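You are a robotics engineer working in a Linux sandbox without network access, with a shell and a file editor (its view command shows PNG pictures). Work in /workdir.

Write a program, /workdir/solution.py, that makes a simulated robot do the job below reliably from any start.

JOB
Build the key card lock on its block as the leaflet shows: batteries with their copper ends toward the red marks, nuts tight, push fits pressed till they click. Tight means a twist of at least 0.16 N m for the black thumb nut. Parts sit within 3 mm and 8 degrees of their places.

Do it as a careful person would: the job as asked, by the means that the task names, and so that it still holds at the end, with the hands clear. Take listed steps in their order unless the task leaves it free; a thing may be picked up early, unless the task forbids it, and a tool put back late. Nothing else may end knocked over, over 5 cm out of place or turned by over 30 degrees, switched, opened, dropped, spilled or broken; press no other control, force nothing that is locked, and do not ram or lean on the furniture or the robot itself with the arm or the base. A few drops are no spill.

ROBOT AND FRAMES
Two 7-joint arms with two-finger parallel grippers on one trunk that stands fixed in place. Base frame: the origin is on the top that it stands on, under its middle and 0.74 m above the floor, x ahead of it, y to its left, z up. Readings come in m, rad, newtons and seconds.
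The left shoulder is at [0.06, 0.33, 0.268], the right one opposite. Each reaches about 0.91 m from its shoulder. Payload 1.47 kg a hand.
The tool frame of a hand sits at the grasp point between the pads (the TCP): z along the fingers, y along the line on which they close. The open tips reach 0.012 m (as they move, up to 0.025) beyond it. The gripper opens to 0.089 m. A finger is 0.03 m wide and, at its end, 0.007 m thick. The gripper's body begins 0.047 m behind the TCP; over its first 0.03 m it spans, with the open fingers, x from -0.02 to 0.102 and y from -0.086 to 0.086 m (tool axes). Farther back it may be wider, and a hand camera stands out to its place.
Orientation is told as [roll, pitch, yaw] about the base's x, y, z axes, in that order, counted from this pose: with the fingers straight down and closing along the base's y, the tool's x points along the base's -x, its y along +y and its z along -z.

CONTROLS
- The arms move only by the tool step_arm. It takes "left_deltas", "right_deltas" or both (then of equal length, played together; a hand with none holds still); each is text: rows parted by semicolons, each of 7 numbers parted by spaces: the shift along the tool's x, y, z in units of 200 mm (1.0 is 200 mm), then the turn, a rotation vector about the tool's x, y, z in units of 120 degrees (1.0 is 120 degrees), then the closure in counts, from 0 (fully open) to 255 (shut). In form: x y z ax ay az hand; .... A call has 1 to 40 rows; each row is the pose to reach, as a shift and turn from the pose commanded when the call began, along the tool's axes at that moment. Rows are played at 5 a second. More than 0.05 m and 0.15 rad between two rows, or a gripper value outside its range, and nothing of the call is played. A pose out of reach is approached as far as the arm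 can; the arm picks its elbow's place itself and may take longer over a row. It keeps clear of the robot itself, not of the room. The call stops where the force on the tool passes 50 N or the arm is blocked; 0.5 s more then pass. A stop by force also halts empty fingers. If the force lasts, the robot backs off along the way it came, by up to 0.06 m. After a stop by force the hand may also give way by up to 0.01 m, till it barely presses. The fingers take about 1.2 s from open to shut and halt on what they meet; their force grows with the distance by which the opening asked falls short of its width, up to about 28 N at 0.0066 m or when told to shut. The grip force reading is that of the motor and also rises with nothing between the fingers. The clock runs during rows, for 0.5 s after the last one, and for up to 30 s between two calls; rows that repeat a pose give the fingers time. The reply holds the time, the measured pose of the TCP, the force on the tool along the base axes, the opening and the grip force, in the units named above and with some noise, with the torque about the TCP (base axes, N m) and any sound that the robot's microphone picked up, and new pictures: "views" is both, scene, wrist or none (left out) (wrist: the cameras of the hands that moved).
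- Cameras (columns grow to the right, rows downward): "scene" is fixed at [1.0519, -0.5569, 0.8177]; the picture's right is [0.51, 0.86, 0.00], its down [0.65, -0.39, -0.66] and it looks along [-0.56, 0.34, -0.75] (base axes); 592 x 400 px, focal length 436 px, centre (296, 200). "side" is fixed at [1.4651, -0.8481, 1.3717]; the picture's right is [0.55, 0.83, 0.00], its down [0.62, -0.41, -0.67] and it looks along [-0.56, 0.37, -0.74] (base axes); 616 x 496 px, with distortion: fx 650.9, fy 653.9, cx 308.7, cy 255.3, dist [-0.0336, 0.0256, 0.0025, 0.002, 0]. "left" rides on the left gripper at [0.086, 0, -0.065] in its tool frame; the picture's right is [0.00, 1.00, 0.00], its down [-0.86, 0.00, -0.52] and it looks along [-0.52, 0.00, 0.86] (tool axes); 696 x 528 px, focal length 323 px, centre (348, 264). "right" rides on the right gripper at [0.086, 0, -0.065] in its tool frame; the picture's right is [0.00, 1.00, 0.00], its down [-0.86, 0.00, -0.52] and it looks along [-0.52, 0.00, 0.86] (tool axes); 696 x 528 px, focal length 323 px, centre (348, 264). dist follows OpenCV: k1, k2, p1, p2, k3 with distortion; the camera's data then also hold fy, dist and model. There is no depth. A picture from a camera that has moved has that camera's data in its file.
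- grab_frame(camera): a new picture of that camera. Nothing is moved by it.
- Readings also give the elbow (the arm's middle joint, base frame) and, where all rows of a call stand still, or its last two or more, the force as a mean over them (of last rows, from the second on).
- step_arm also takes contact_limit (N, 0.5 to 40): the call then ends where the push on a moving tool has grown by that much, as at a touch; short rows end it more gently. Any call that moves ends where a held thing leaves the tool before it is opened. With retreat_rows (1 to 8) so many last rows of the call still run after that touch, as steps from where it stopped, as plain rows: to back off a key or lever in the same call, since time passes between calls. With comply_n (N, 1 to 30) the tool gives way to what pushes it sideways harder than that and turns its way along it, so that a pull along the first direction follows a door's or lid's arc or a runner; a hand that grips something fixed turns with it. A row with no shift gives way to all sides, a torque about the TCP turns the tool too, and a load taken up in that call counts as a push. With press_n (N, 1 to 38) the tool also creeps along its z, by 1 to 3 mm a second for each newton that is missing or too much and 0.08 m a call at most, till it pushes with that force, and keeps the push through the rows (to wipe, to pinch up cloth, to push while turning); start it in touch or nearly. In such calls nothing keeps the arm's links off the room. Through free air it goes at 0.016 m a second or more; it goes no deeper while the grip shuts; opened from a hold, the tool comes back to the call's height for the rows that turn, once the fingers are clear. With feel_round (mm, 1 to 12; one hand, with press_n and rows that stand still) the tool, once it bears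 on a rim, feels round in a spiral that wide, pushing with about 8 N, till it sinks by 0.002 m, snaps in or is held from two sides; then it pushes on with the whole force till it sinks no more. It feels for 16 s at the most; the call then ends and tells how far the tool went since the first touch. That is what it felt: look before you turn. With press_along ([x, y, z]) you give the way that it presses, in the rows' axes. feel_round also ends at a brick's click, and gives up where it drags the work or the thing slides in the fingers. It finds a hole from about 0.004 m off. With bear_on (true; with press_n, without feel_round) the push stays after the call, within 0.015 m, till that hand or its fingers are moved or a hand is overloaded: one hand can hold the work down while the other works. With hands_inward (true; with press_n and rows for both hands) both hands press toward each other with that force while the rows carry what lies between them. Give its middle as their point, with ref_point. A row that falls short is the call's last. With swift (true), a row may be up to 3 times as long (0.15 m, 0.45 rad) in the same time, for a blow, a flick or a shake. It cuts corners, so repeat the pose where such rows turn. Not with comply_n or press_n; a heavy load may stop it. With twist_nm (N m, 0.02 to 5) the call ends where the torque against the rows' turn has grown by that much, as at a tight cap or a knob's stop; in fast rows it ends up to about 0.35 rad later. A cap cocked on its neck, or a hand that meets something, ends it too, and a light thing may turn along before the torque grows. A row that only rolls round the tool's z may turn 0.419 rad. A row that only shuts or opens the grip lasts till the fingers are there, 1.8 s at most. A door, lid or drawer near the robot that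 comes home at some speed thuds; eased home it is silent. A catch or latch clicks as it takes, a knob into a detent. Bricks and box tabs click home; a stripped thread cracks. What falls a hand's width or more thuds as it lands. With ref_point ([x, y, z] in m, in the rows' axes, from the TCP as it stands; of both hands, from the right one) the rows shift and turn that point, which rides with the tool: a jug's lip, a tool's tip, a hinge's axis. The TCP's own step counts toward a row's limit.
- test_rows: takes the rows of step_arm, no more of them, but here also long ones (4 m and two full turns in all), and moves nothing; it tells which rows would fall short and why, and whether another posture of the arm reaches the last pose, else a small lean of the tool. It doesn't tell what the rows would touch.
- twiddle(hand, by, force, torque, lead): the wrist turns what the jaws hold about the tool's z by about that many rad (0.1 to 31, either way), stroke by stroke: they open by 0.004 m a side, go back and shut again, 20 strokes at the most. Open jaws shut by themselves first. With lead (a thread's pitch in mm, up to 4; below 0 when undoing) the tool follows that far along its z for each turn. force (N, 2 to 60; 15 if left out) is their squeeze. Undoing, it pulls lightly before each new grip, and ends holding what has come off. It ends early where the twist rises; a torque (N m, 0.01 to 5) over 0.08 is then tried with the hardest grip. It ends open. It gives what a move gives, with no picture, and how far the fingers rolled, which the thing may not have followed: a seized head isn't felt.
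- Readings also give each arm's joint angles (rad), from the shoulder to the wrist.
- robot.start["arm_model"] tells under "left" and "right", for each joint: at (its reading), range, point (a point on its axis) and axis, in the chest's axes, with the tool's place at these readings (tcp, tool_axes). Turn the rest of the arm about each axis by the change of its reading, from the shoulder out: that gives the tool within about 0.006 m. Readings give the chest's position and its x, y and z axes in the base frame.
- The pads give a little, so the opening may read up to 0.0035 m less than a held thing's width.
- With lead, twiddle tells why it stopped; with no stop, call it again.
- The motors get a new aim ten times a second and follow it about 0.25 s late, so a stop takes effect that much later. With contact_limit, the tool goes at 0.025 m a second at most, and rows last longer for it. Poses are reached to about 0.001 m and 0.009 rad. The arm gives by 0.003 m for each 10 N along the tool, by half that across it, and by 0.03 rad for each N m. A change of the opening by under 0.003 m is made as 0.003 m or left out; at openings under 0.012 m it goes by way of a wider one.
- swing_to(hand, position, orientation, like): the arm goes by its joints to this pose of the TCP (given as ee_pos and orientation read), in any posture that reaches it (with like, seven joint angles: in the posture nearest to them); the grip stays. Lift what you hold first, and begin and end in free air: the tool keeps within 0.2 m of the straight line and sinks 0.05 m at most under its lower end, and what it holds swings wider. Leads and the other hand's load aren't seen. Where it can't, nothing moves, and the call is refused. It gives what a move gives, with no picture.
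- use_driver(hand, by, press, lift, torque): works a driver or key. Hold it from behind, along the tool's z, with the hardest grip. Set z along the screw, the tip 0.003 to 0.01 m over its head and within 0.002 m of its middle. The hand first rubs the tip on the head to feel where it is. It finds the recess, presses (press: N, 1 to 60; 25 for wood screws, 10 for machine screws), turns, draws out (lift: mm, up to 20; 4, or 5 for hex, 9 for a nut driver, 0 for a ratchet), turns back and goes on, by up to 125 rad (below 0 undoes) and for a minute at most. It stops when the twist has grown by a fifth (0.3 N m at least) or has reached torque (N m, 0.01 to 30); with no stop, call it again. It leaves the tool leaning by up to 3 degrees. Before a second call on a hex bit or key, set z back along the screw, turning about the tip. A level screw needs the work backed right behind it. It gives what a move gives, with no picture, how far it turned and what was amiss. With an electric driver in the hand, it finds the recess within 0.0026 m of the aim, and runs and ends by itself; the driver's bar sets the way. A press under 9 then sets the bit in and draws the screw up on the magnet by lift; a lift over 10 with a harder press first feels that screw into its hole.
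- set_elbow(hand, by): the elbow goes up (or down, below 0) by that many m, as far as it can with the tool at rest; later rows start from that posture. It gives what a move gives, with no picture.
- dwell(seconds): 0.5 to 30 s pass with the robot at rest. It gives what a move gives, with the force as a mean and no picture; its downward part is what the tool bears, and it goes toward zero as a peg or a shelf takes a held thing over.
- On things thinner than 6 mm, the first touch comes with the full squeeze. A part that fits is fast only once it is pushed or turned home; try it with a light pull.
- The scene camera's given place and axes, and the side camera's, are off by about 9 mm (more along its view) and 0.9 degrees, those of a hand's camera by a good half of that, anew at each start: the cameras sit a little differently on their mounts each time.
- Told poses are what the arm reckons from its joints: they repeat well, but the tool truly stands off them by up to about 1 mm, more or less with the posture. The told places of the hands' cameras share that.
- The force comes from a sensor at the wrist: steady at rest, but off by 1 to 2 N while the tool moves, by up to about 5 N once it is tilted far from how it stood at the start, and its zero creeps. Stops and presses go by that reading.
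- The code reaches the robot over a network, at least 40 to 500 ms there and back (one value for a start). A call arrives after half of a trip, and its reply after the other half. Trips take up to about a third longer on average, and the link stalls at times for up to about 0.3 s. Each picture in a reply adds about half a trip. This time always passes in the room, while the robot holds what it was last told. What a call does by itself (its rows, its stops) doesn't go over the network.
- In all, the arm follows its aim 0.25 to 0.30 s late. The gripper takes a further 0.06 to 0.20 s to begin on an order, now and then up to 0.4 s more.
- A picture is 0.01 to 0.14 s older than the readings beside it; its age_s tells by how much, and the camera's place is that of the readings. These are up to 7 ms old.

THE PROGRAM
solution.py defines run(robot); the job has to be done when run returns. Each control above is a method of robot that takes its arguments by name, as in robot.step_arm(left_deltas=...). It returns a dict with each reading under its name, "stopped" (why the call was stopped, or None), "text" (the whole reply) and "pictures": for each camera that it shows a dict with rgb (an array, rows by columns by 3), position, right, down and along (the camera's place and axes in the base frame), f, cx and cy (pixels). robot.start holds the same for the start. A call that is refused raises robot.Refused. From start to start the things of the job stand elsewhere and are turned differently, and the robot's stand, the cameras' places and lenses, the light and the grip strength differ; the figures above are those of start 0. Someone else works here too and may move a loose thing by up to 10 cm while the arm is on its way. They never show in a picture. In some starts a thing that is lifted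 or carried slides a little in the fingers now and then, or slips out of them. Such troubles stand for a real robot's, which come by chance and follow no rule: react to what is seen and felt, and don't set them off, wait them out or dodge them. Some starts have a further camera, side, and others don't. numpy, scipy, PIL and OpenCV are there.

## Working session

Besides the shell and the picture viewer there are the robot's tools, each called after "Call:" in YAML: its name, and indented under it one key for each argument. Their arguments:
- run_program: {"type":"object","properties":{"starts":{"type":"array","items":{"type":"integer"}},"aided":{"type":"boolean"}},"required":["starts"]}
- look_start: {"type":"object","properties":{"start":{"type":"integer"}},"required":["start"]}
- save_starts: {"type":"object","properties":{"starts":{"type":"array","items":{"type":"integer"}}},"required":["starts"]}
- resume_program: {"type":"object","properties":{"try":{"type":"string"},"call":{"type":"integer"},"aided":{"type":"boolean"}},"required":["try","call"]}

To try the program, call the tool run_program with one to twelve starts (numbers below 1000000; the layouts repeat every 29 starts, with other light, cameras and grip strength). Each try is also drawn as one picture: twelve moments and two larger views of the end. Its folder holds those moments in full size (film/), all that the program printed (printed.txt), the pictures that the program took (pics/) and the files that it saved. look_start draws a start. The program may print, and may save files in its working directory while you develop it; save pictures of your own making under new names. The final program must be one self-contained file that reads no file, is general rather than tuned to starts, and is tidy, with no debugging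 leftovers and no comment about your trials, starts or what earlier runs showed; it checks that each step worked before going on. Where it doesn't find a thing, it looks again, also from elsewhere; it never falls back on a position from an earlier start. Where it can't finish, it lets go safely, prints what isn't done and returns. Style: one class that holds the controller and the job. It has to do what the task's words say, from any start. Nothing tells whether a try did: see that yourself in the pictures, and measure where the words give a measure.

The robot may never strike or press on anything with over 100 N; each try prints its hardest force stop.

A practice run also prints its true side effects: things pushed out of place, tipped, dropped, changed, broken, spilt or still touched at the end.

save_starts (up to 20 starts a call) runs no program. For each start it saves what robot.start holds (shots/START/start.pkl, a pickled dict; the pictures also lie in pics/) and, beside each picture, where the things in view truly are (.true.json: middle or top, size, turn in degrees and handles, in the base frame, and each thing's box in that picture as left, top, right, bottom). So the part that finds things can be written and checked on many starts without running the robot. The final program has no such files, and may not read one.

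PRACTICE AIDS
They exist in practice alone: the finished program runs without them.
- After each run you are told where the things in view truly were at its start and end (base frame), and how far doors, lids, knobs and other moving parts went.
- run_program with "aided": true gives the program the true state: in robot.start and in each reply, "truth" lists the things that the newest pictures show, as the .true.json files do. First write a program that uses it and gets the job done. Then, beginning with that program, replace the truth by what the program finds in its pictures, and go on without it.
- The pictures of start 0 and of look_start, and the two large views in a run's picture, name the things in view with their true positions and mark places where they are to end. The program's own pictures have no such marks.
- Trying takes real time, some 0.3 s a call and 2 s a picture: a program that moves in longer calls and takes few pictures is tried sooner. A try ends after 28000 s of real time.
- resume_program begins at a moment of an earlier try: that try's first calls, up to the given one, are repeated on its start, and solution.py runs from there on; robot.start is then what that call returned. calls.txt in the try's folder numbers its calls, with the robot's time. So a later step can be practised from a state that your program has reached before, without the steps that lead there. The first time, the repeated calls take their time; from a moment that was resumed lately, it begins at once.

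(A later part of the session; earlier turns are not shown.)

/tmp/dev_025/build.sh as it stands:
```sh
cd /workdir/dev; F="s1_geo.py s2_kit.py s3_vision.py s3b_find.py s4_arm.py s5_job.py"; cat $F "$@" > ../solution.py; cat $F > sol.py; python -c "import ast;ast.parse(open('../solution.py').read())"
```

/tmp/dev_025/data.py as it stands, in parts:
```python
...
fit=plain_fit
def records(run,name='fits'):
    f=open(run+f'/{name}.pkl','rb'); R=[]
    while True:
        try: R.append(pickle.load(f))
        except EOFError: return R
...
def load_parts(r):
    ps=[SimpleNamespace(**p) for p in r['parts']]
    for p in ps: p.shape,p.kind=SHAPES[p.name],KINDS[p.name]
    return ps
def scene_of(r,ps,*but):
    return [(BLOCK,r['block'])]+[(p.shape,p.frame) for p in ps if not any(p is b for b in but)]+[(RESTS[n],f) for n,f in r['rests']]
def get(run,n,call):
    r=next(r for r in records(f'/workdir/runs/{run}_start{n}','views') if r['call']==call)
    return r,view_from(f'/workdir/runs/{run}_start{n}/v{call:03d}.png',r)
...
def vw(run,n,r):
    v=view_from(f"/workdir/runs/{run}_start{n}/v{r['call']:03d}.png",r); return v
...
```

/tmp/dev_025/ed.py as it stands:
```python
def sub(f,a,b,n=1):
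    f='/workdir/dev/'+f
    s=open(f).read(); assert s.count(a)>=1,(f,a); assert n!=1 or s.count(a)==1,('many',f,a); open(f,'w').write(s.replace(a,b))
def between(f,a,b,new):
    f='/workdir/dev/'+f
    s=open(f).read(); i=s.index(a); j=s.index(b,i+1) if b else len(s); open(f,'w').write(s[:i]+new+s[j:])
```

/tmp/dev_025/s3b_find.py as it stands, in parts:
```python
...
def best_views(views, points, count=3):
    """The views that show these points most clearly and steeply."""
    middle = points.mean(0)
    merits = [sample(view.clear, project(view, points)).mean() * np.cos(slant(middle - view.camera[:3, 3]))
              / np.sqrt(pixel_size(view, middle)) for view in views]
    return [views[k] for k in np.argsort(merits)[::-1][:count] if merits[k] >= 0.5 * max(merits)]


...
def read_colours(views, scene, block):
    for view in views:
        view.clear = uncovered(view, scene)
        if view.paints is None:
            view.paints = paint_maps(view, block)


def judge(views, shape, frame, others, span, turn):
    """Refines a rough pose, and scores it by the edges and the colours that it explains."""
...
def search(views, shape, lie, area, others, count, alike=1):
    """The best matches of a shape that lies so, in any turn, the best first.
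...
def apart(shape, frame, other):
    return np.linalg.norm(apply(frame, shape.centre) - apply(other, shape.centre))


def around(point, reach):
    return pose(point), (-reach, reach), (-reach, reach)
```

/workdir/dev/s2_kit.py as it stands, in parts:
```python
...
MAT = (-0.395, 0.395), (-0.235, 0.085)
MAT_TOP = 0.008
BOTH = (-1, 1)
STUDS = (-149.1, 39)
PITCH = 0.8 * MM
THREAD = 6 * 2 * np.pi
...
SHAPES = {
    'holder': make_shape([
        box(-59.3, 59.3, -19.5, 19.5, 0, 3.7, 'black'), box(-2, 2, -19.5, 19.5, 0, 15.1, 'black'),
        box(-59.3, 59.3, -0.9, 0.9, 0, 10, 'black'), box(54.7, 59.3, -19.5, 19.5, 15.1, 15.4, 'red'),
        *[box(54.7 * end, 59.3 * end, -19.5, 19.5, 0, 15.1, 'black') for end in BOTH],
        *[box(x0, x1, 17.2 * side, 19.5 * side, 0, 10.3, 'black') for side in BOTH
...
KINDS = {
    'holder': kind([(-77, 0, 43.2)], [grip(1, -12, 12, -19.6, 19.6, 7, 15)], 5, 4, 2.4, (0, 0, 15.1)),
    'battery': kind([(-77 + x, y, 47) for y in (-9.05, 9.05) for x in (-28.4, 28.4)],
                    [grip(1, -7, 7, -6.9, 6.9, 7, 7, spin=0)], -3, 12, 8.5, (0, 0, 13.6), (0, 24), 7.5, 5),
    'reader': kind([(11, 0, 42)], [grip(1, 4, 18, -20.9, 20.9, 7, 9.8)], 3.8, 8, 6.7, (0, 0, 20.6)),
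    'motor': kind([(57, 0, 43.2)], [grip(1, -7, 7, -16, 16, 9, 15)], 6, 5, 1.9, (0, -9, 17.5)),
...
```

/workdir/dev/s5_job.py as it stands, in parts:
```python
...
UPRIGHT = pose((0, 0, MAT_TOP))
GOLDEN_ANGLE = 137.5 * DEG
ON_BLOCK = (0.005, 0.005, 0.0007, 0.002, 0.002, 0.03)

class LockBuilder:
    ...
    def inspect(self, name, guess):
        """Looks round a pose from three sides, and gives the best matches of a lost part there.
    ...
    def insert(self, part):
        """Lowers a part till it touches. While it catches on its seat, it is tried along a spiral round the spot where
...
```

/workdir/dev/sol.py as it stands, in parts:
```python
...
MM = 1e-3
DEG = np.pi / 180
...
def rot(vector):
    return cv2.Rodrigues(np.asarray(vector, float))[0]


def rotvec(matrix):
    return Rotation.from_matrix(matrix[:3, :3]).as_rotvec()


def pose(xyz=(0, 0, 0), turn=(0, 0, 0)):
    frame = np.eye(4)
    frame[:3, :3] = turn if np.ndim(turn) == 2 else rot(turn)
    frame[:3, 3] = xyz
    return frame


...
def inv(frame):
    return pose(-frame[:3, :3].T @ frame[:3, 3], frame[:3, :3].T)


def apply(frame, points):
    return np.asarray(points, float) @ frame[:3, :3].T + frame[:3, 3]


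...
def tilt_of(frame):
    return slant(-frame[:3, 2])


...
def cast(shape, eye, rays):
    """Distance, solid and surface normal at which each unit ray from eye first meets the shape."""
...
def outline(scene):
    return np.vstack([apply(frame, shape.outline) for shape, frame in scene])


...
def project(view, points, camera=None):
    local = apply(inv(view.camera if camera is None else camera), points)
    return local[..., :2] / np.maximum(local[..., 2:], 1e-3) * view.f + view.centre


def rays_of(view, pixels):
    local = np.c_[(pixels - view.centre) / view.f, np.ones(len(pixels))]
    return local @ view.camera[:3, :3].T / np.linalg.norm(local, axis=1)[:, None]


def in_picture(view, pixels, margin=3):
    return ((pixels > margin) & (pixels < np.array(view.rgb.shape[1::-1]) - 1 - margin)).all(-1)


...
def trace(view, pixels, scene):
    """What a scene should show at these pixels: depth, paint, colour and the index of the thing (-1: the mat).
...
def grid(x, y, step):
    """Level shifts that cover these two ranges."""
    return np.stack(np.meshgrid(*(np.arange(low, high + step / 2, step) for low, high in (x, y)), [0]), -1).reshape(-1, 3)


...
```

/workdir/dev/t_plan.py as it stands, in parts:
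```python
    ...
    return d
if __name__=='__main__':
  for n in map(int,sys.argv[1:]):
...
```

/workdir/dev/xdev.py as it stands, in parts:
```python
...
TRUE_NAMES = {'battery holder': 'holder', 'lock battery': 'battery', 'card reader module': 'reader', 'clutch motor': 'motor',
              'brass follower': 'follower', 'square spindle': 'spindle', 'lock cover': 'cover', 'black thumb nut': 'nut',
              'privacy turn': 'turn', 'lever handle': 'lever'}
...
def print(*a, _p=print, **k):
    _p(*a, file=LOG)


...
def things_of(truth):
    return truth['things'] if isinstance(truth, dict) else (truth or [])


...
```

```bash
cd /workdir
sed -n 1,94p dev/s3b_find.py; grep -n "^def " dev/s3_vision.py dev/s1_geo.py | cut -d: -f3 | tr '\n' ';'; python3 - <<'EOF'
import re
s=open('/workdir/dev/s3_vision.py').read()
for n in ('visible_edges','edge_scores'):
    print(re.search(r'def %s\(.*?\n\n\n'%n,s,re.S)[0].rstrip())
EOF
```

```text
# ---------------------------------------------------------------- finding things by their colours

def tint(rgb):
    """Brightness, redness and blueness, on scales on which a change of the light only adds to them."""
    return (np.log(rgb + 20) @ np.array([[1 / 3, 1, 0], [1 / 3, -1, -1], [1 / 3, 0, 1]])).astype(np.float32)


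def mat_tint(view, block):
    """The tint of the mat, which tells what the light is like. Till the block is found, the mat is taken to be the
    greenest of the pale areas."""
    if block is not None:
        pixels = project(view, apply(block, grid(*MAT, 0.005)))
        pixels = pixels[sample(view.clear, pixels) > 0.9]
        if len(pixels) > 30:
            return np.median(tint(sample(view.rgb, pixels)), axis=0)
    areas = tint(cv2.medianBlur(view.rgb.astype(np.uint8), 15)[::4, ::4].reshape(-1, 3).astype(float))
    areas = areas[(np.abs(areas - (4.8, 0, -0.15)) < (0.8, 0.2, 0.25)).all(1)]
    if len(areas) < 100:
        return tint(FACING_UP[0])
    mat = np.median(areas[np.argsort(areas @ (0, 2, 1))[:len(areas) // 15]], axis=0)
    for _ in range(2):
        mat = np.median(areas[np.argsort(np.linalg.norm((areas - mat)[:, 1:], axis=1))[:len(areas) // 5]], axis=0)
    return mat


def paint_maps(view, block):
    """How likely (0 to 255) each pixel is to show each paint and not the ground, which is pale and smooth."""
    seen = tint(cv2.GaussianBlur(view.rgb, (0, 0), 0.7)) - mat_tint(view, block)
    soft = cv2.GaussianBlur(seen, (0, 0), 1.2)
    rough = cv2.morphologyEx(soft, cv2.MORPH_GRADIENT, np.ones((5, 5))) @ np.float32([1, 2, 2])
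    bare = (np.abs(soft - (-0.2, 0.04, 0)) < (0.75, 0.12, 0.2)).all(2) & (rough < 0.18)
    _, labels, stats, _ = cv2.connectedComponentsWithStats(cv2.morphologyEx(np.uint8(bare), cv2.MORPH_OPEN, np.ones((9, 9))))
    bare = np.float32((labels > 0) & (stats[labels, cv2.CC_STAT_AREA] > 2500))[..., None]
    sums = np.dstack([soft * bare, bare])
    sums = cv2.GaussianBlur(sums, (0, 0), 3) + 0.01 * cv2.GaussianBlur(sums, (0, 0), 15)
    ground = sums[..., :3] / (sums[..., 3:] + 1e-5)

    def nearness(wanted, sigma):
        return 1 / (1 + np.square(np.square(seen - np.float32(wanted)) @ np.float32(1 / sigma ** 2) / 5))

    def painted(colour, shine):
        wanted = tint(colour) - tint(FACING_UP[0])
        hue = np.abs(wanted) * (0, 0.2, 0.3) + 0.12 * np.abs(wanted[1:]).sum() * np.array([0, 1, 1])
        return nearness(wanted, (0.25 * shine ** 0.5, 0.02, 0.03) + hue)

    raised_off = 1 - nearness(ground, np.array([0.08, 0.03, 0.04]))
    return np.array([np.uint8(255 * np.maximum(painted(up, shine), painted(side, shine)) * raised_off)
                     for up, side, shine in zip(FACING_UP, FACING_SIDE, SHINE)])


def uncovered(view, scene):
    """1 at the pixels that show neither a thing of the scene nor the gripper, else 0."""
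    height, width = view.rgb.shape[:2]
    pixels = np.stack(np.meshgrid(np.arange(1.5, width, 4), np.arange(1.5, height, 4)), -1)
    free = trace(view, pixels.reshape(-1, 2), [*scene, *view.hides])[3].reshape(pixels.shape[:2]) < 0
    return cv2.resize(cv2.erode(free.astype(np.float32), np.ones((2, 2))), (width, height))


def likeness(views, shape, frame, shifts=np.zeros((1, 3))):
    """How well each paint of a shape shows where it should and not next to that, with frame moved by each shift."""
    pad = np.array([1, 1, 0]) * (0.004 + 0.04 * shape.radius)
    cloud = np.random.default_rng(0).uniform(shape.low - pad, shape.high + pad, (220, 3))
    agreed, seen = np.zeros(len(shifts)), np.full(len(shifts), 0.1)
    for view in views:
        eye = apply(inv(frame), view.camera[:3, 3])
        rays = (cloud - eye) / np.linalg.norm(cloud - eye, axis=1)[:, None]
        depth, which, _ = cast(shape, eye, rays)
        hit = np.isfinite(depth)
        points = np.where(hit[:, None], eye + rays * np.where(hit, depth, 0)[:, None], cloud)
        paint = np.where(hit, shape.paint[which], 0)
        beside, group = paint[np.where(hit & (paint != paint[:, None]), rays @ rays.T, -1).argmax(1)], hit * (which + 1)
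        weight = (np.bincount(group)[group] + 6.0) ** -0.6
        own, other = (part / max(part.sum(), 1e-9) for part in (weight * hit, weight * (beside != paint) * (beside > 0)))
        pixels = np.rint(project(view, apply(frame, points)[:, None] + shifts)).astype(int)
        inside = in_picture(view, pixels, 0)
        columns, rows = np.moveaxis(pixels * inside[..., None], -1, 0)
        clear = view.clear[rows, columns] * inside
        agreed += own @ (view.paints[paint[:, None], rows, columns] * clear)
        agreed -= other @ (view.paints[beside[:, None], rows, columns] * clear)
        seen += own @ clear
    return agreed / seen / 255


def best_views(views, points, count=3):
    """The views that show these points most clearly and steeply."""
    middle = points.mean(0)
    merits = [sample(view.clear, project(view, points)).mean() * np.cos(slant(middle - view.camera[:3, 3]))
              / np.sqrt(pixel_size(view, middle)) for view in views]
    return [views[k] for k in np.argsort(merits)[::-1][:count] if merits[k] >= 0.5 * max(merits)]


def likely_spots(views, shape, spots):
    """Those of the spots for a shape's biggest solid round which the views show its paints."""
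    paints, width, shown, seen = list(set(shape.paint)), 0.7 * (shape.high - shape.low)[:2].min(), 0, 0.2
def make_view(picture, correction=np.eye(4), hides=());def project(view, points, camera=None);def rays_of(view, pixels);def in_picture(view, pixels, margin=3);def sample(image, pixels);def trace(view, pixels, scene);def visible_edges(view, shape, frame, others, most=900, hidden=True);def edge_strength(edges, slope);def match_edges(edges, within);def misses(edges, frame, camera=None);def robust_step(residuals, weights, sigmas, start, scale);def fit(views, shape, frame, others=(), sigmas=ON_TABLE, about=None, windows=(4, 2.5, 1.5, 1));def edge_scores(edges, frame, shifts, blur);def pixel_size(view, point);def grid(x, y, step);def seek(view, shape, frame, others, span, turn);def calibrate(matched, frame);def rot(vector);def rotvec(matrix);def pose(xyz=(0, 0, 0), turn=(0, 0, 0));def flat(x, y, z, yaw=0.0);def inv(frame);def apply(frame, points);def raised(frame, by);def yaw_of(frame);def slant(direction);def tilt_of(frame);def wrap(angle);def gap(a, b);def between(a, b, share);def box(x0, x1, y0, y1, z0, z1, paint, weight=1.0);def cylinder(axis, u, v, radius, start, end, paint, weight=1.0);def rim(x0, x1, y, wall, z0, z1, paint, weight=1.0);def make_shape(solids, spacing=1.2 * MM);def spread(count);def edge_points(shape, eye);def cast(shape, eye, rays);def distances(scene, points, beyond=0.08);def outline(scene);def riding(load, tool);def clearance(scene, other);def visible_edges(view, shape, frame, others, most=900, hidden=True):
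    """The edge points of a shape that the view should show clearly, with the change of colour across them."""
    eye, scene = view.camera[:3, 3], [(shape, frame), *others, *view.hides * hidden]
    local, tangent, owner = edge_points(shape, apply(inv(frame), eye))
    world = apply(frame, local)
    pixel, depth = project(view, world), np.linalg.norm(world - eye, axis=1)
    keep = np.flatnonzero(in_picture(view, pixel))
    keep = keep[::len(keep) // (5 * most) + 1]
    keep = keep[trace(view, pixel[keep], scene)[0] > depth[keep] - 0.3 * MM]
    run = project(view, world[keep] + tangent[keep] @ frame[:3, :3].T * MM) - pixel[keep]
    length = np.linalg.norm(run, axis=1) + 1e-9
    normal = run[:, ::-1] * (1, -1) / length[:, None]
    probes = pixel[keep, None] + normal[:, None] * np.array([-2.2, -0.7, 0.7, 2.2])[:, None]
    _, paint, colour, seen = trace(view, probes.reshape(-1, 2), scene)
    paint, colour, seen = paint.reshape(-1, 4), colour.reshape(-1, 4, 3), seen.reshape(-1, 4)
    contrast = np.linalg.norm(colour[:, 2] - colour[:, 1], axis=1)
    clutter = np.linalg.norm(colour[:, [0, 3]] - colour[:, [1, 2]], axis=2).max(1)
    good = (contrast > 14) & (clutter < 0.6 * contrast + 25) & (seen[:, 1:3] == 0).any(1)
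    keep, contrast, colour, shine = keep[good], contrast[good], colour[good], SHINE[paint[good], None]
    hues = np.array([colour[:, 2] * shine[:, 2] ** k - colour[:, 1] / shine[:, 1] ** k for k in (-1, 0, 1)])
    facing, normal = np.minimum(1, length[good] * depth[keep] / view.f / MM), normal[good]
    weight = shape.weight[owner[keep]] * facing * np.clip(contrast / 80, 0.4, 1)
    parallel = np.linalg.multi_dot([normal, normal.T * weight, normal]) * normal / (weight.sum() + 1e-9)
    return SimpleNamespace(
        view=view, points=local[keep], pixel=pixel[keep], normal=normal, contrast=contrast,
        hues=(hues / np.linalg.norm(hues, axis=2, keepdims=True)).astype(np.float32),
        brightness=colour.mean((1, 2)), weight=weight * 0.6 / (parallel.sum(1) + 0.1))
def edge_scores(edges, frame, shifts, blur):
    """How much edge weight lies on edges of the blurred picture with frame moved by each shift, and how much is seen."""
    view, blur = edges.view, max(1.0, round(2 * blur) / 2)
    if blur != view.blur:
        soft = cv2.GaussianBlur(view.rgb, (0, 0), blur)
        view.blur, view.slopes = blur, [cv2.Sobel(soft, -1, 1 - k, k, scale=blur / 4) for k in (0, 1)]
    pixels = project(view, apply(frame, edges.points)[:, None] + shifts)
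    slope = sum(sample(view.slopes[k], pixels) * edges.normal[:, k, None, None] for k in (0, 1))
    full = np.minimum(0.3 * edges.contrast + 5, 35)[:, None]
    return edges.weight @ np.tanh(edge_strength(edges, slope) / full), edges.weight @ in_picture(view, pixels)
```

```bash
cd /workdir; python3 - <<'EOF'
import re
s=open('/workdir/dev/sol.py').read()
for n in ('project','in_picture','sample','trace'):
    print(re.search(r'def %s\(.*?\n\n\n'%n,s,re.S)[0].rstrip())
s=open('/workdir/dev/data.py').read()
for n in ('vw','load_parts','scene_of','crop_at','mosaic'):
    print(re.search(r'def %s\(.*?\n(?=\S)'%n,s+'\nx',re.S)[0].rstrip()[:420])
EOF
```

```text
def project(view, points, camera=None):
    local = apply(inv(view.camera if camera is None else camera), points)
    return local[..., :2] / np.maximum(local[..., 2:], 1e-3) * view.f + view.centre
def in_picture(view, pixels, margin=3):
    return ((pixels > margin) & (pixels < np.array(view.rgb.shape[1::-1]) - 1 - margin)).all(-1)
def sample(image, pixels):
    """Values of an image at an array of pixels of shape (n, ..., 2)."""
    rows = pixels.reshape(len(pixels), -1, 2).astype(np.float32)
    parts = [cv2.remap(image, rows[k:k + 30000], None, cv2.INTER_LINEAR) for k in range(0, len(rows), 30000)]
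    return np.concatenate(parts).reshape(pixels.shape[:-1] + image.shape[2:])
def trace(view, pixels, scene):
    """What a scene should show at these pixels: depth, paint, colour and the index of the thing (-1: the mat).

    Seen at a grazing angle, the varnished wood mirrors the mat."""
    eye, rays = view.camera[:3, 3], rays_of(view, pixels)
    depth, paint = np.full(len(rays), np.inf), np.zeros(len(rays), int)
    normals, owner = np.tile((0.0, 0, 1), (len(rays), 1)), np.full(len(rays), -1)
    for index, (shape, frame) in enumerate(scene):
        to = apply(frame, shape.centre) - eye
        near = np.flatnonzero(to @ to - np.maximum(rays @ to, 0) ** 2 <= shape.radius ** 2)
        if len(near):
            distance, which, normal = cast(shape, apply(inv(frame), eye), rays[near] @ frame[:3, :3])
            hit = distance < depth[near]
            near = near[hit]
            depth[near], paint[near], owner[near] = distance[hit], shape.paint[which[hit]], index
            normals[near] = normal[hit] @ frame[:3, :3].T
    colour = FACING_SIDE[paint] + (FACING_UP - FACING_SIDE)[paint] * np.clip(normals[:, 2:], 0, 1)
    sheen = (1 + (normals * rays).sum(1)) ** 5 * (paint == PAINTS.index('wood'))
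    return depth, paint, colour + (FACING_UP[0] - colour) * sheen[:, None], owner
def vw(run,n,r):
    v=view_from(f"/workdir/runs/{run}_start{n}/v{r['call']:03d}.png",r); return v
def load_parts(r):
    ps=[SimpleNamespace(**p) for p in r['parts']]
    for p in ps: p.shape,p.kind=SHAPES[p.name],KINDS[p.name]
    return ps
def scene_of(r,ps,*but):
    return [(BLOCK,r['block'])]+[(p.shape,p.frame) for p in ps if not any(p is b for b in but)]+[(RESTS[n],f) for n,f in r['rests']]
def crop_at(view,point,half=60,z=2.5,scene=None,others=(),label=''):
    c=project(view,np.asarray(point)).round().astype(int)
    im=cv2.copyMakeBorder(np.clip(view.rgb,0,255).astype(np.uint8),400,400,400,400,cv2.BORDER_CONSTANT)
    c=np.clip(c,-300,[990,820]); x0,y0=c-half
    im=cv2.resize(im[y0+400:y0+400+2*half,x0+400:x0+400+2*half],None,fx=z,fy=z,interpolation=cv2.INTER_CUBIC)
    for k,(s,f) in enumerate(scen
def mosaic(ims,cols,path='/tmp/m.png'):
    ims=list(ims)
    while len(ims)%cols: ims.append(ims[0]*0)
    cv2.imwrite(path,np.vstack([np.hstack(ims[i:i+cols]) for i in range(0,len(ims),cols)])[:,:,::-1])
```

```bash
cd /workdir; cat > dev/s3c_askew.py <<'EOF'
# ---------------------------------------------------------------- finding a part that has fallen and may lie anyhow

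SIDES = np.array([rot((0, 0, k * GOLDEN_ANGLE)) @ (np.sqrt(1 - z * z), 0, z) for k, z in enumerate(np.linspace(-1, 1, 200))])


@lru_cache(maxsize=None)
def aspects(name):
    """What a part shows toward each of the sides: points spread over its picture, their paints, and the area."""
    shape, rng, shown = SHAPES[name], np.random.default_rng(0), []
    disc = rng.permutation(grid((-1, 1), (-1, 1), 0.03)) * shape.radius
    for side in SIDES:
        rays = disc @ Rotation.align_vectors([(0, 0, 1)], [side])[0].as_matrix() - 10 * side
        rays /= np.linalg.norm(rays, axis=1)[:, None]
        depth, which, _ = cast(shape, shape.centre + 10 * side, rays)
        hits = np.flatnonzero(np.isfinite(depth))
        some = np.resize(hits, 64)
        shown.append((10 * side + rays[some] * depth[some, None], shape.paint[which[some]], len(hits) / len(disc)))
    return [np.array(column) for column in zip(*shown)]


def read_strangeness(view, scene, block):
    """Notes in a view how far off the known things are, and how little they account for the colour of each pixel."""
    size = view.rgb.shape[1::-1]
    pixels = np.stack(np.meshgrid(np.arange(1, size[0], 3), np.arange(1, size[1], 3)), -1)
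    depth, paint = (value.reshape(pixels.shape[:2]) for value in trace(view, pixels.reshape(-1, 2), [*scene, *view.hides])[:2])
    rays = rays_of(view, pixels.reshape(-1, 2)).reshape(*paint.shape, 3)
    ground = apply(inv(block), view.camera[:3, 3] + rays * (view.camera[2, 3] - MAT_TOP) / np.maximum(-rays[..., 2:], 0.01))
    off_mat = ((np.array(MAT) - ground[..., :2, None]) * BOTH < 0).any((2, 3)) & (paint == 0)
    known = 255 * cv2.resize(np.uint8(off_mat), size)
    for index in np.unique(paint[paint > 0]):
        known = np.maximum(known, cv2.resize(cv2.dilate(np.uint8(paint == index), np.ones((3, 3))), size) * view.paints[index])
    view.depth = cv2.resize(np.float32(np.minimum(depth, 9)), size, interpolation=cv2.INTER_NEAREST)
    view.strange = np.float32(1 - 0.75 * known / 255) / 255


def evidence(view, points, paints):
    """How much a view speaks for (above 0) or against these paints at these points; 0 where it doesn't show them."""
    pixels = np.rint(project(view, points)).astype(int)
    inside = in_picture(view, pixels, 0)
    columns, rows = np.moveaxis(pixels * inside[..., None], -1, 0)
    shown = inside & (np.linalg.norm(points - view.camera[:3, 3], axis=-1) < view.depth[rows, columns] + MM)
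    return shown * (view.paints[paints, rows, columns] * view.strange[rows, columns] - 0.35)


def covering(views, name, middles, turns):
    """How well a part covers pixels of its colours that nothing else accounts for, in each of many poses."""
    (points, paints, areas), total = aspects(name), 0
    for view in views:
        side = (np.einsum('ni,nij->nj', view.camera[:3, 3] - middles, turns) @ SIDES.T).argmax(1)
        placed = middles[:, None] + points[side] @ turns.transpose(0, 2, 1)
        total = total + areas[side] * (evidence(view, placed, paints[side]) - 2 * (placed[..., 2] < MAT_TOP - MM)).mean(1)
    return total


def rough_poses(views, name, area):
    """Poses that the colours suggest for a part over an area, the best first, found by trial and improvement."""
    shape, rng = SHAPES[name], np.random.default_rng(0)
    spots = np.vstack([layer[np.sum([evidence(view, layer[:, None], np.unique(shape.paint)).max(1) for view in views], 0) > 0.5]
                       for layer in (apply(area[0], grid(*area[1:], 0.004)) * (1, 1, 0) + (0, 0, MAT_TOP + height)
                                     for height in np.arange(0.004, 0.11, 0.004))])
    if not len(spots):
        return []
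    _, cell, crowd = np.unique(np.floor(spots / shape.radius), axis=0, return_inverse=True, return_counts=True)
    chance = crowd[cell.ravel()] ** -0.5
    count, every = 400, np.arange(400)
    middles, turns = rng.choice(spots, count, p=chance / chance.sum()), np.tile(np.eye(3), (count, 1, 1))
    scores = np.full(count, -np.inf)
    for spread_by in np.r_[[3] * 30, np.geomspace(0.6, 0.03, 150)]:
        moved = middles + rng.normal(size=(count, 3)) * min(spread_by, 0.3) * 0.4 * shape.radius * rng.random((count, 1))
        turned = Rotation.from_rotvec(rng.normal(size=(count, 3)) * spread_by * rng.random((count, 1))).as_matrix() @ turns
        score = covering(views, name, moved, turned)
        better = score > scores
        middles[better], turns[better], scores[better] = moved[better], turned[better], score[better]
    return [(scores[k], pose(middles[k], turns[k]) @ pose(-shape.centre)) for k in np.argsort(-scores) if scores[k] > 0]


def unlike(name, frame, other):
    """How far a part in one pose stands out of the part in another pose, as a share of its size."""
    turn = min(np.linalg.norm(rotvec(pose(turn=alike) @ inv(frame) @ other)) for alike in KINDS[name].alike)
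    return apart(SHAPES[name], frame, other) / SHAPES[name].radius + 0.5 * turn


def search_askew(views, name, area, scene, block, count):
    """The best matches of a part in any pose over an area."""
    shape, rough = SHAPES[name], []
    read_colours(views, [], block)
    for view in views:
        read_strangeness(view, scene, block)
    for score, frame in rough_poses(views, name, area):
        if len(rough) < count and all(unlike(name, frame, other) > 0.3 for _, other in rough):
            rough.append((score, frame))
    found = []
    for score, frame in rough:
        near = best_views(views, outline([(shape, frame)])[::20])
        frame = fit(near, shape, frame, scene, (0.01, 0.01, 0.01, 0.3, 0.3, 0.3), pose(apply(frame, shape.centre)), (6, 4, 4, 2.5, 1.5, 1)).frame
        found.append(judge(near, shape, frame, scene, MM, 0)); found[-1].rough = score
    return found


EOF
sed -i 's/s3b_find.py s4_arm.py/s3b_find.py s3c_askew.py s4_arm.py/' dev/build.sh
python3 - <<'EOF'
import sys; sys.path.insert(0,'/workdir/dev')
from ed import *
sub('s5_job.py',"GOLDEN_ANGLE = 137.5 * DEG\n","")
sub('s2_kit.py',"BOTH = (-1, 1)\n","BOTH = (-1, 1)\nGOLDEN_ANGLE = 137.5 * DEG\n")
EOF
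sh dev/build.sh
cat > dev/t_askew.py <<'EOF'
# t_askew.py k n [names]: offline test of search_askew on recorded inspections (cases k, k+n, ...)
import sys; A=sys.argv[1:]
exec(open('/workdir/dev/data.py').read())
def cases():
    for d in sorted(glob.glob('/workdir/runs/0[2-9][0-9]_*/inspect.pkl')):
        d=d[:-12]; run,n=d.split('/')[-1].split('_start'); R=records(d,'views'); seen=[]
        if int(run)<24: continue
        for i in records(d,'inspect'):
            rs=[r for r in R if r['call']<=i['call']][-3:]; name=i['name']; sh=SHAPES[name]; g=apply(i['guess'],sh.centre); ps=load_parts(rs[-1])
            ts=[t for r in rs for t in things_of(r['truth']) if TRUE_NAMES.get(t['name'])==name and np.abs(t['centre']-g)[:2].max()<0.1 and not any(p.name==name and np.linalg.norm(apply(p.frame,sh.centre)-t['centre'])<0.006 for p in ps)]
            if ts and all(r['who']=='look_at' for r in rs) and sum(m==name for m,_ in seen)<2 and not any(m==name and np.linalg.norm(np.subtract(c,ts[-1]['centre']))<0.006 for m,c in seen):
                seen.append((name,ts[-1]['centre'])); yield run,n,name,rs,g,ts[-1]
if __name__=='__main__':
  for k,(run,n,name,rs,g,t) in enumerate(cases()):
    if k%int(A[1])!=int(A[0]) or (A[2:] and name not in A[2:] and str(k) not in A[2:]): continue
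    views=[vw(run,n,r) for r in rs]; r=rs[-1]; scene=scene_of(r,load_parts(r)); sh=SHAPES[name]; t0=time.process_time()
    read_colours(views,scene,r['block'])
    ms=search_askew(views,name,around(g,0.11),scene,r['block'],8)
    def err(m): return np.linalg.norm(apply(m.frame,sh.centre)-t['centre'])/MM
    def ok(m): return err(m)<3.2 and (name=='battery' or abs(tilt_of(m.frame)/DEG-t['tilt'])<10)
    o=sorted(range(len(ms)),key=lambda j:-ms[j].score)
    f=lambda j:'#%d %.2f/%.2f e%.0f t%.0f'%(j,ms[j].share,ms[j].score,err(ms[j]),tilt_of(ms[j].frame)/DEG)
    good=[j for j in o if ok(ms[j])]; bad=[j for j in o if not ok(ms[j])]
    if good and good[0]==o[0]: print(k,name[:4],'t%d'%t['tilt'],'OK #%d %.2f/%.2f vs %.2f %.0fs'%(o[0],ms[o[0]].share,ms[o[0]].score,ms[bad[0]].score if bad else 0,time.process_time()-t0),flush=True)
    else: print(k,n,name,'t%d'%t['tilt'],'BAD',o and f(o[0]),'| good',good and f(good[0]),flush=True)
EOF
cat > dev/ta.sh <<'EOF'
cd /workdir; sh dev/build.sh; export OMP_NUM_THREADS=1 OPENBLAS_NUM_THREADS=1; python3 dev/t_askew.py 0 2 "$@" > /tmp/a0.txt 2>&1 & python3 dev/t_askew.py 1 2 "$@" > /tmp/a1.txt 2>&1; wait; sort -n /tmp/a0.txt /tmp/a1.txt > /tmp/a.txt; grep OK /tmp/a.txt | sed 's/OK //; s/0\././g' | tr '\n' ';'; echo; grep -v OK /tmp/a.txt
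EOF
timeout 570 sh dev/ta.sh
```

```text
1 spin t90 #4 .65/1.03 vs .79 3s;2 spin t90 #0 .57/.89 vs .81 3s;4 hold t0 #1 .87/1.41 vs .98 7s;5 moto t0 #0 .84/1.39 vs 1.11 3s;8 nut t0 #5 .79/1.55 vs 1.48 3s;10 batt t165 #5 .83/1.48 vs .86 4s;11 turn t0 #2 .91/1.50 vs 1.02 3s;12 batt t2 #1 .93/1.63 vs 1.34 4s;14 foll t13 #2 .80/1.33 vs 1.22 4s;16 hold t5 #0 .76/1.32 vs .84 7s;17 batt t89 #1 .79/1.49 vs 1.03 4s;18 batt t105 #0 .69/1.35 vs .82 4s;19 read t0 #2 .60/1.06 vs .61 4s;20 foll t0 #1 .83/1.48 vs 1.31 3s;21 spin t124 #2 .86/1.39 vs 1.31 3s;25 cove t0 #0 .85/1.42 vs 1.30 6s;29 spin t0 #4 .88/1.49 vs 1.48 3s;30 cove t180 #2 .76/1.30 vs 1.16 5s;31 leve t14 #1 .54/1.04 vs .97 3s;32 foll t180 #3 .93/1.59 vs 1.42 3s;33 foll t180 #2 .93/1.59 vs 1.44 3s;35 cove t0 #0 .85/1.55 vs 1.45 6s;36 hold t0 #0 .79/1.40 vs .79 7s;37 batt t14 #1 .90/1.54 vs 1.06 3s;38 batt t143 #4 .94/1.51 vs .96 4s;39 read t105 #0 .79/1.08 vs .73 4s;41 read t0 #1 .63/1.08 vs .96 4s;42 cove t20 #1 .86/1.47 vs 1.46 7s;43 spin t90 #3 .80/1.31 vs .00 3s;44 spin t90 #2 .82/1.23 vs .00 3s;45 cove t0 #0 .82/1.32 vs 1.23 6s;47 leve t90 #4 .79/1.36 vs 1.22 3s;48 leve t90 #2 .71/1.26 vs 1.08 3s;49 hold t90 #0 .63/1.10 vs .87 8s;50 batt t15 #5 .87/1.59 vs 1.01 3s;51 foll t180 #4 .77/1.18 vs 1.14 3s;
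0 81 reader t13 BAD #2 0.75/1.15 e5 t167 | good #1 0.74/1.06 e1 t12
3 83 reader t0 BAD #4 0.43/0.63 e6 t160 | good []
6 85 lever t90 BAD #7 0.56/1.09 e17 t2 | good []
7 85 motor t0 BAD #3 0.61/1.11 e2 t88 | good []
9 90 turn t0 BAD #0 0.00/-0.15 e174 t97 | good []
13 110 nut t0 BAD #1 0.89/1.68 e2 t179 | good #0 0.82/1.60 e1 t1
15 119 lever t90 BAD #0 0.67/1.26 e4 t114 | good []
22 122 turn t0 BAD #1 0.60/1.08 e3 t20 | good #0 0.59/1.02 e1 t9
23 122 lever t90 BAD #0 0.62/1.15 e2 t101 | good []
24 123 spindle t0 BAD #7 0.82/1.39 e1 t179 | good #0 0.78/1.33 e0 t1
26 123 cover t0 BAD #4 0.80/1.47 e1 t180 | good #0 0.88/1.45 e1 t0
27 123 lever t180 BAD #0 0.64/0.98 e6 t154 | good []
28 123 lever t180 BAD #1 0.64/1.02 e6 t148 | good #0 0.52/0.89 e2 t174
34 126 spindle t0 BAD #2 0.91/1.22 e1 t179 | good #1 0.90/1.22 e0 t1
40 128 holder t0 BAD #3 0.42/0.69 e2 t10 | good []
46 129 turn t0 BAD #0 0.45/0.97 e7 t13 | good []
52 132 spindle t80 BAD #3 0.30/0.58 e166 t63 | good []
53 132 nut t0 BAD #5 0.93/1.69 e2 t179 | good #2 0.94/1.68 e1 t1
54 132 lever t92 BAD #6 0.49/0.53 e30 t120 | good []
```

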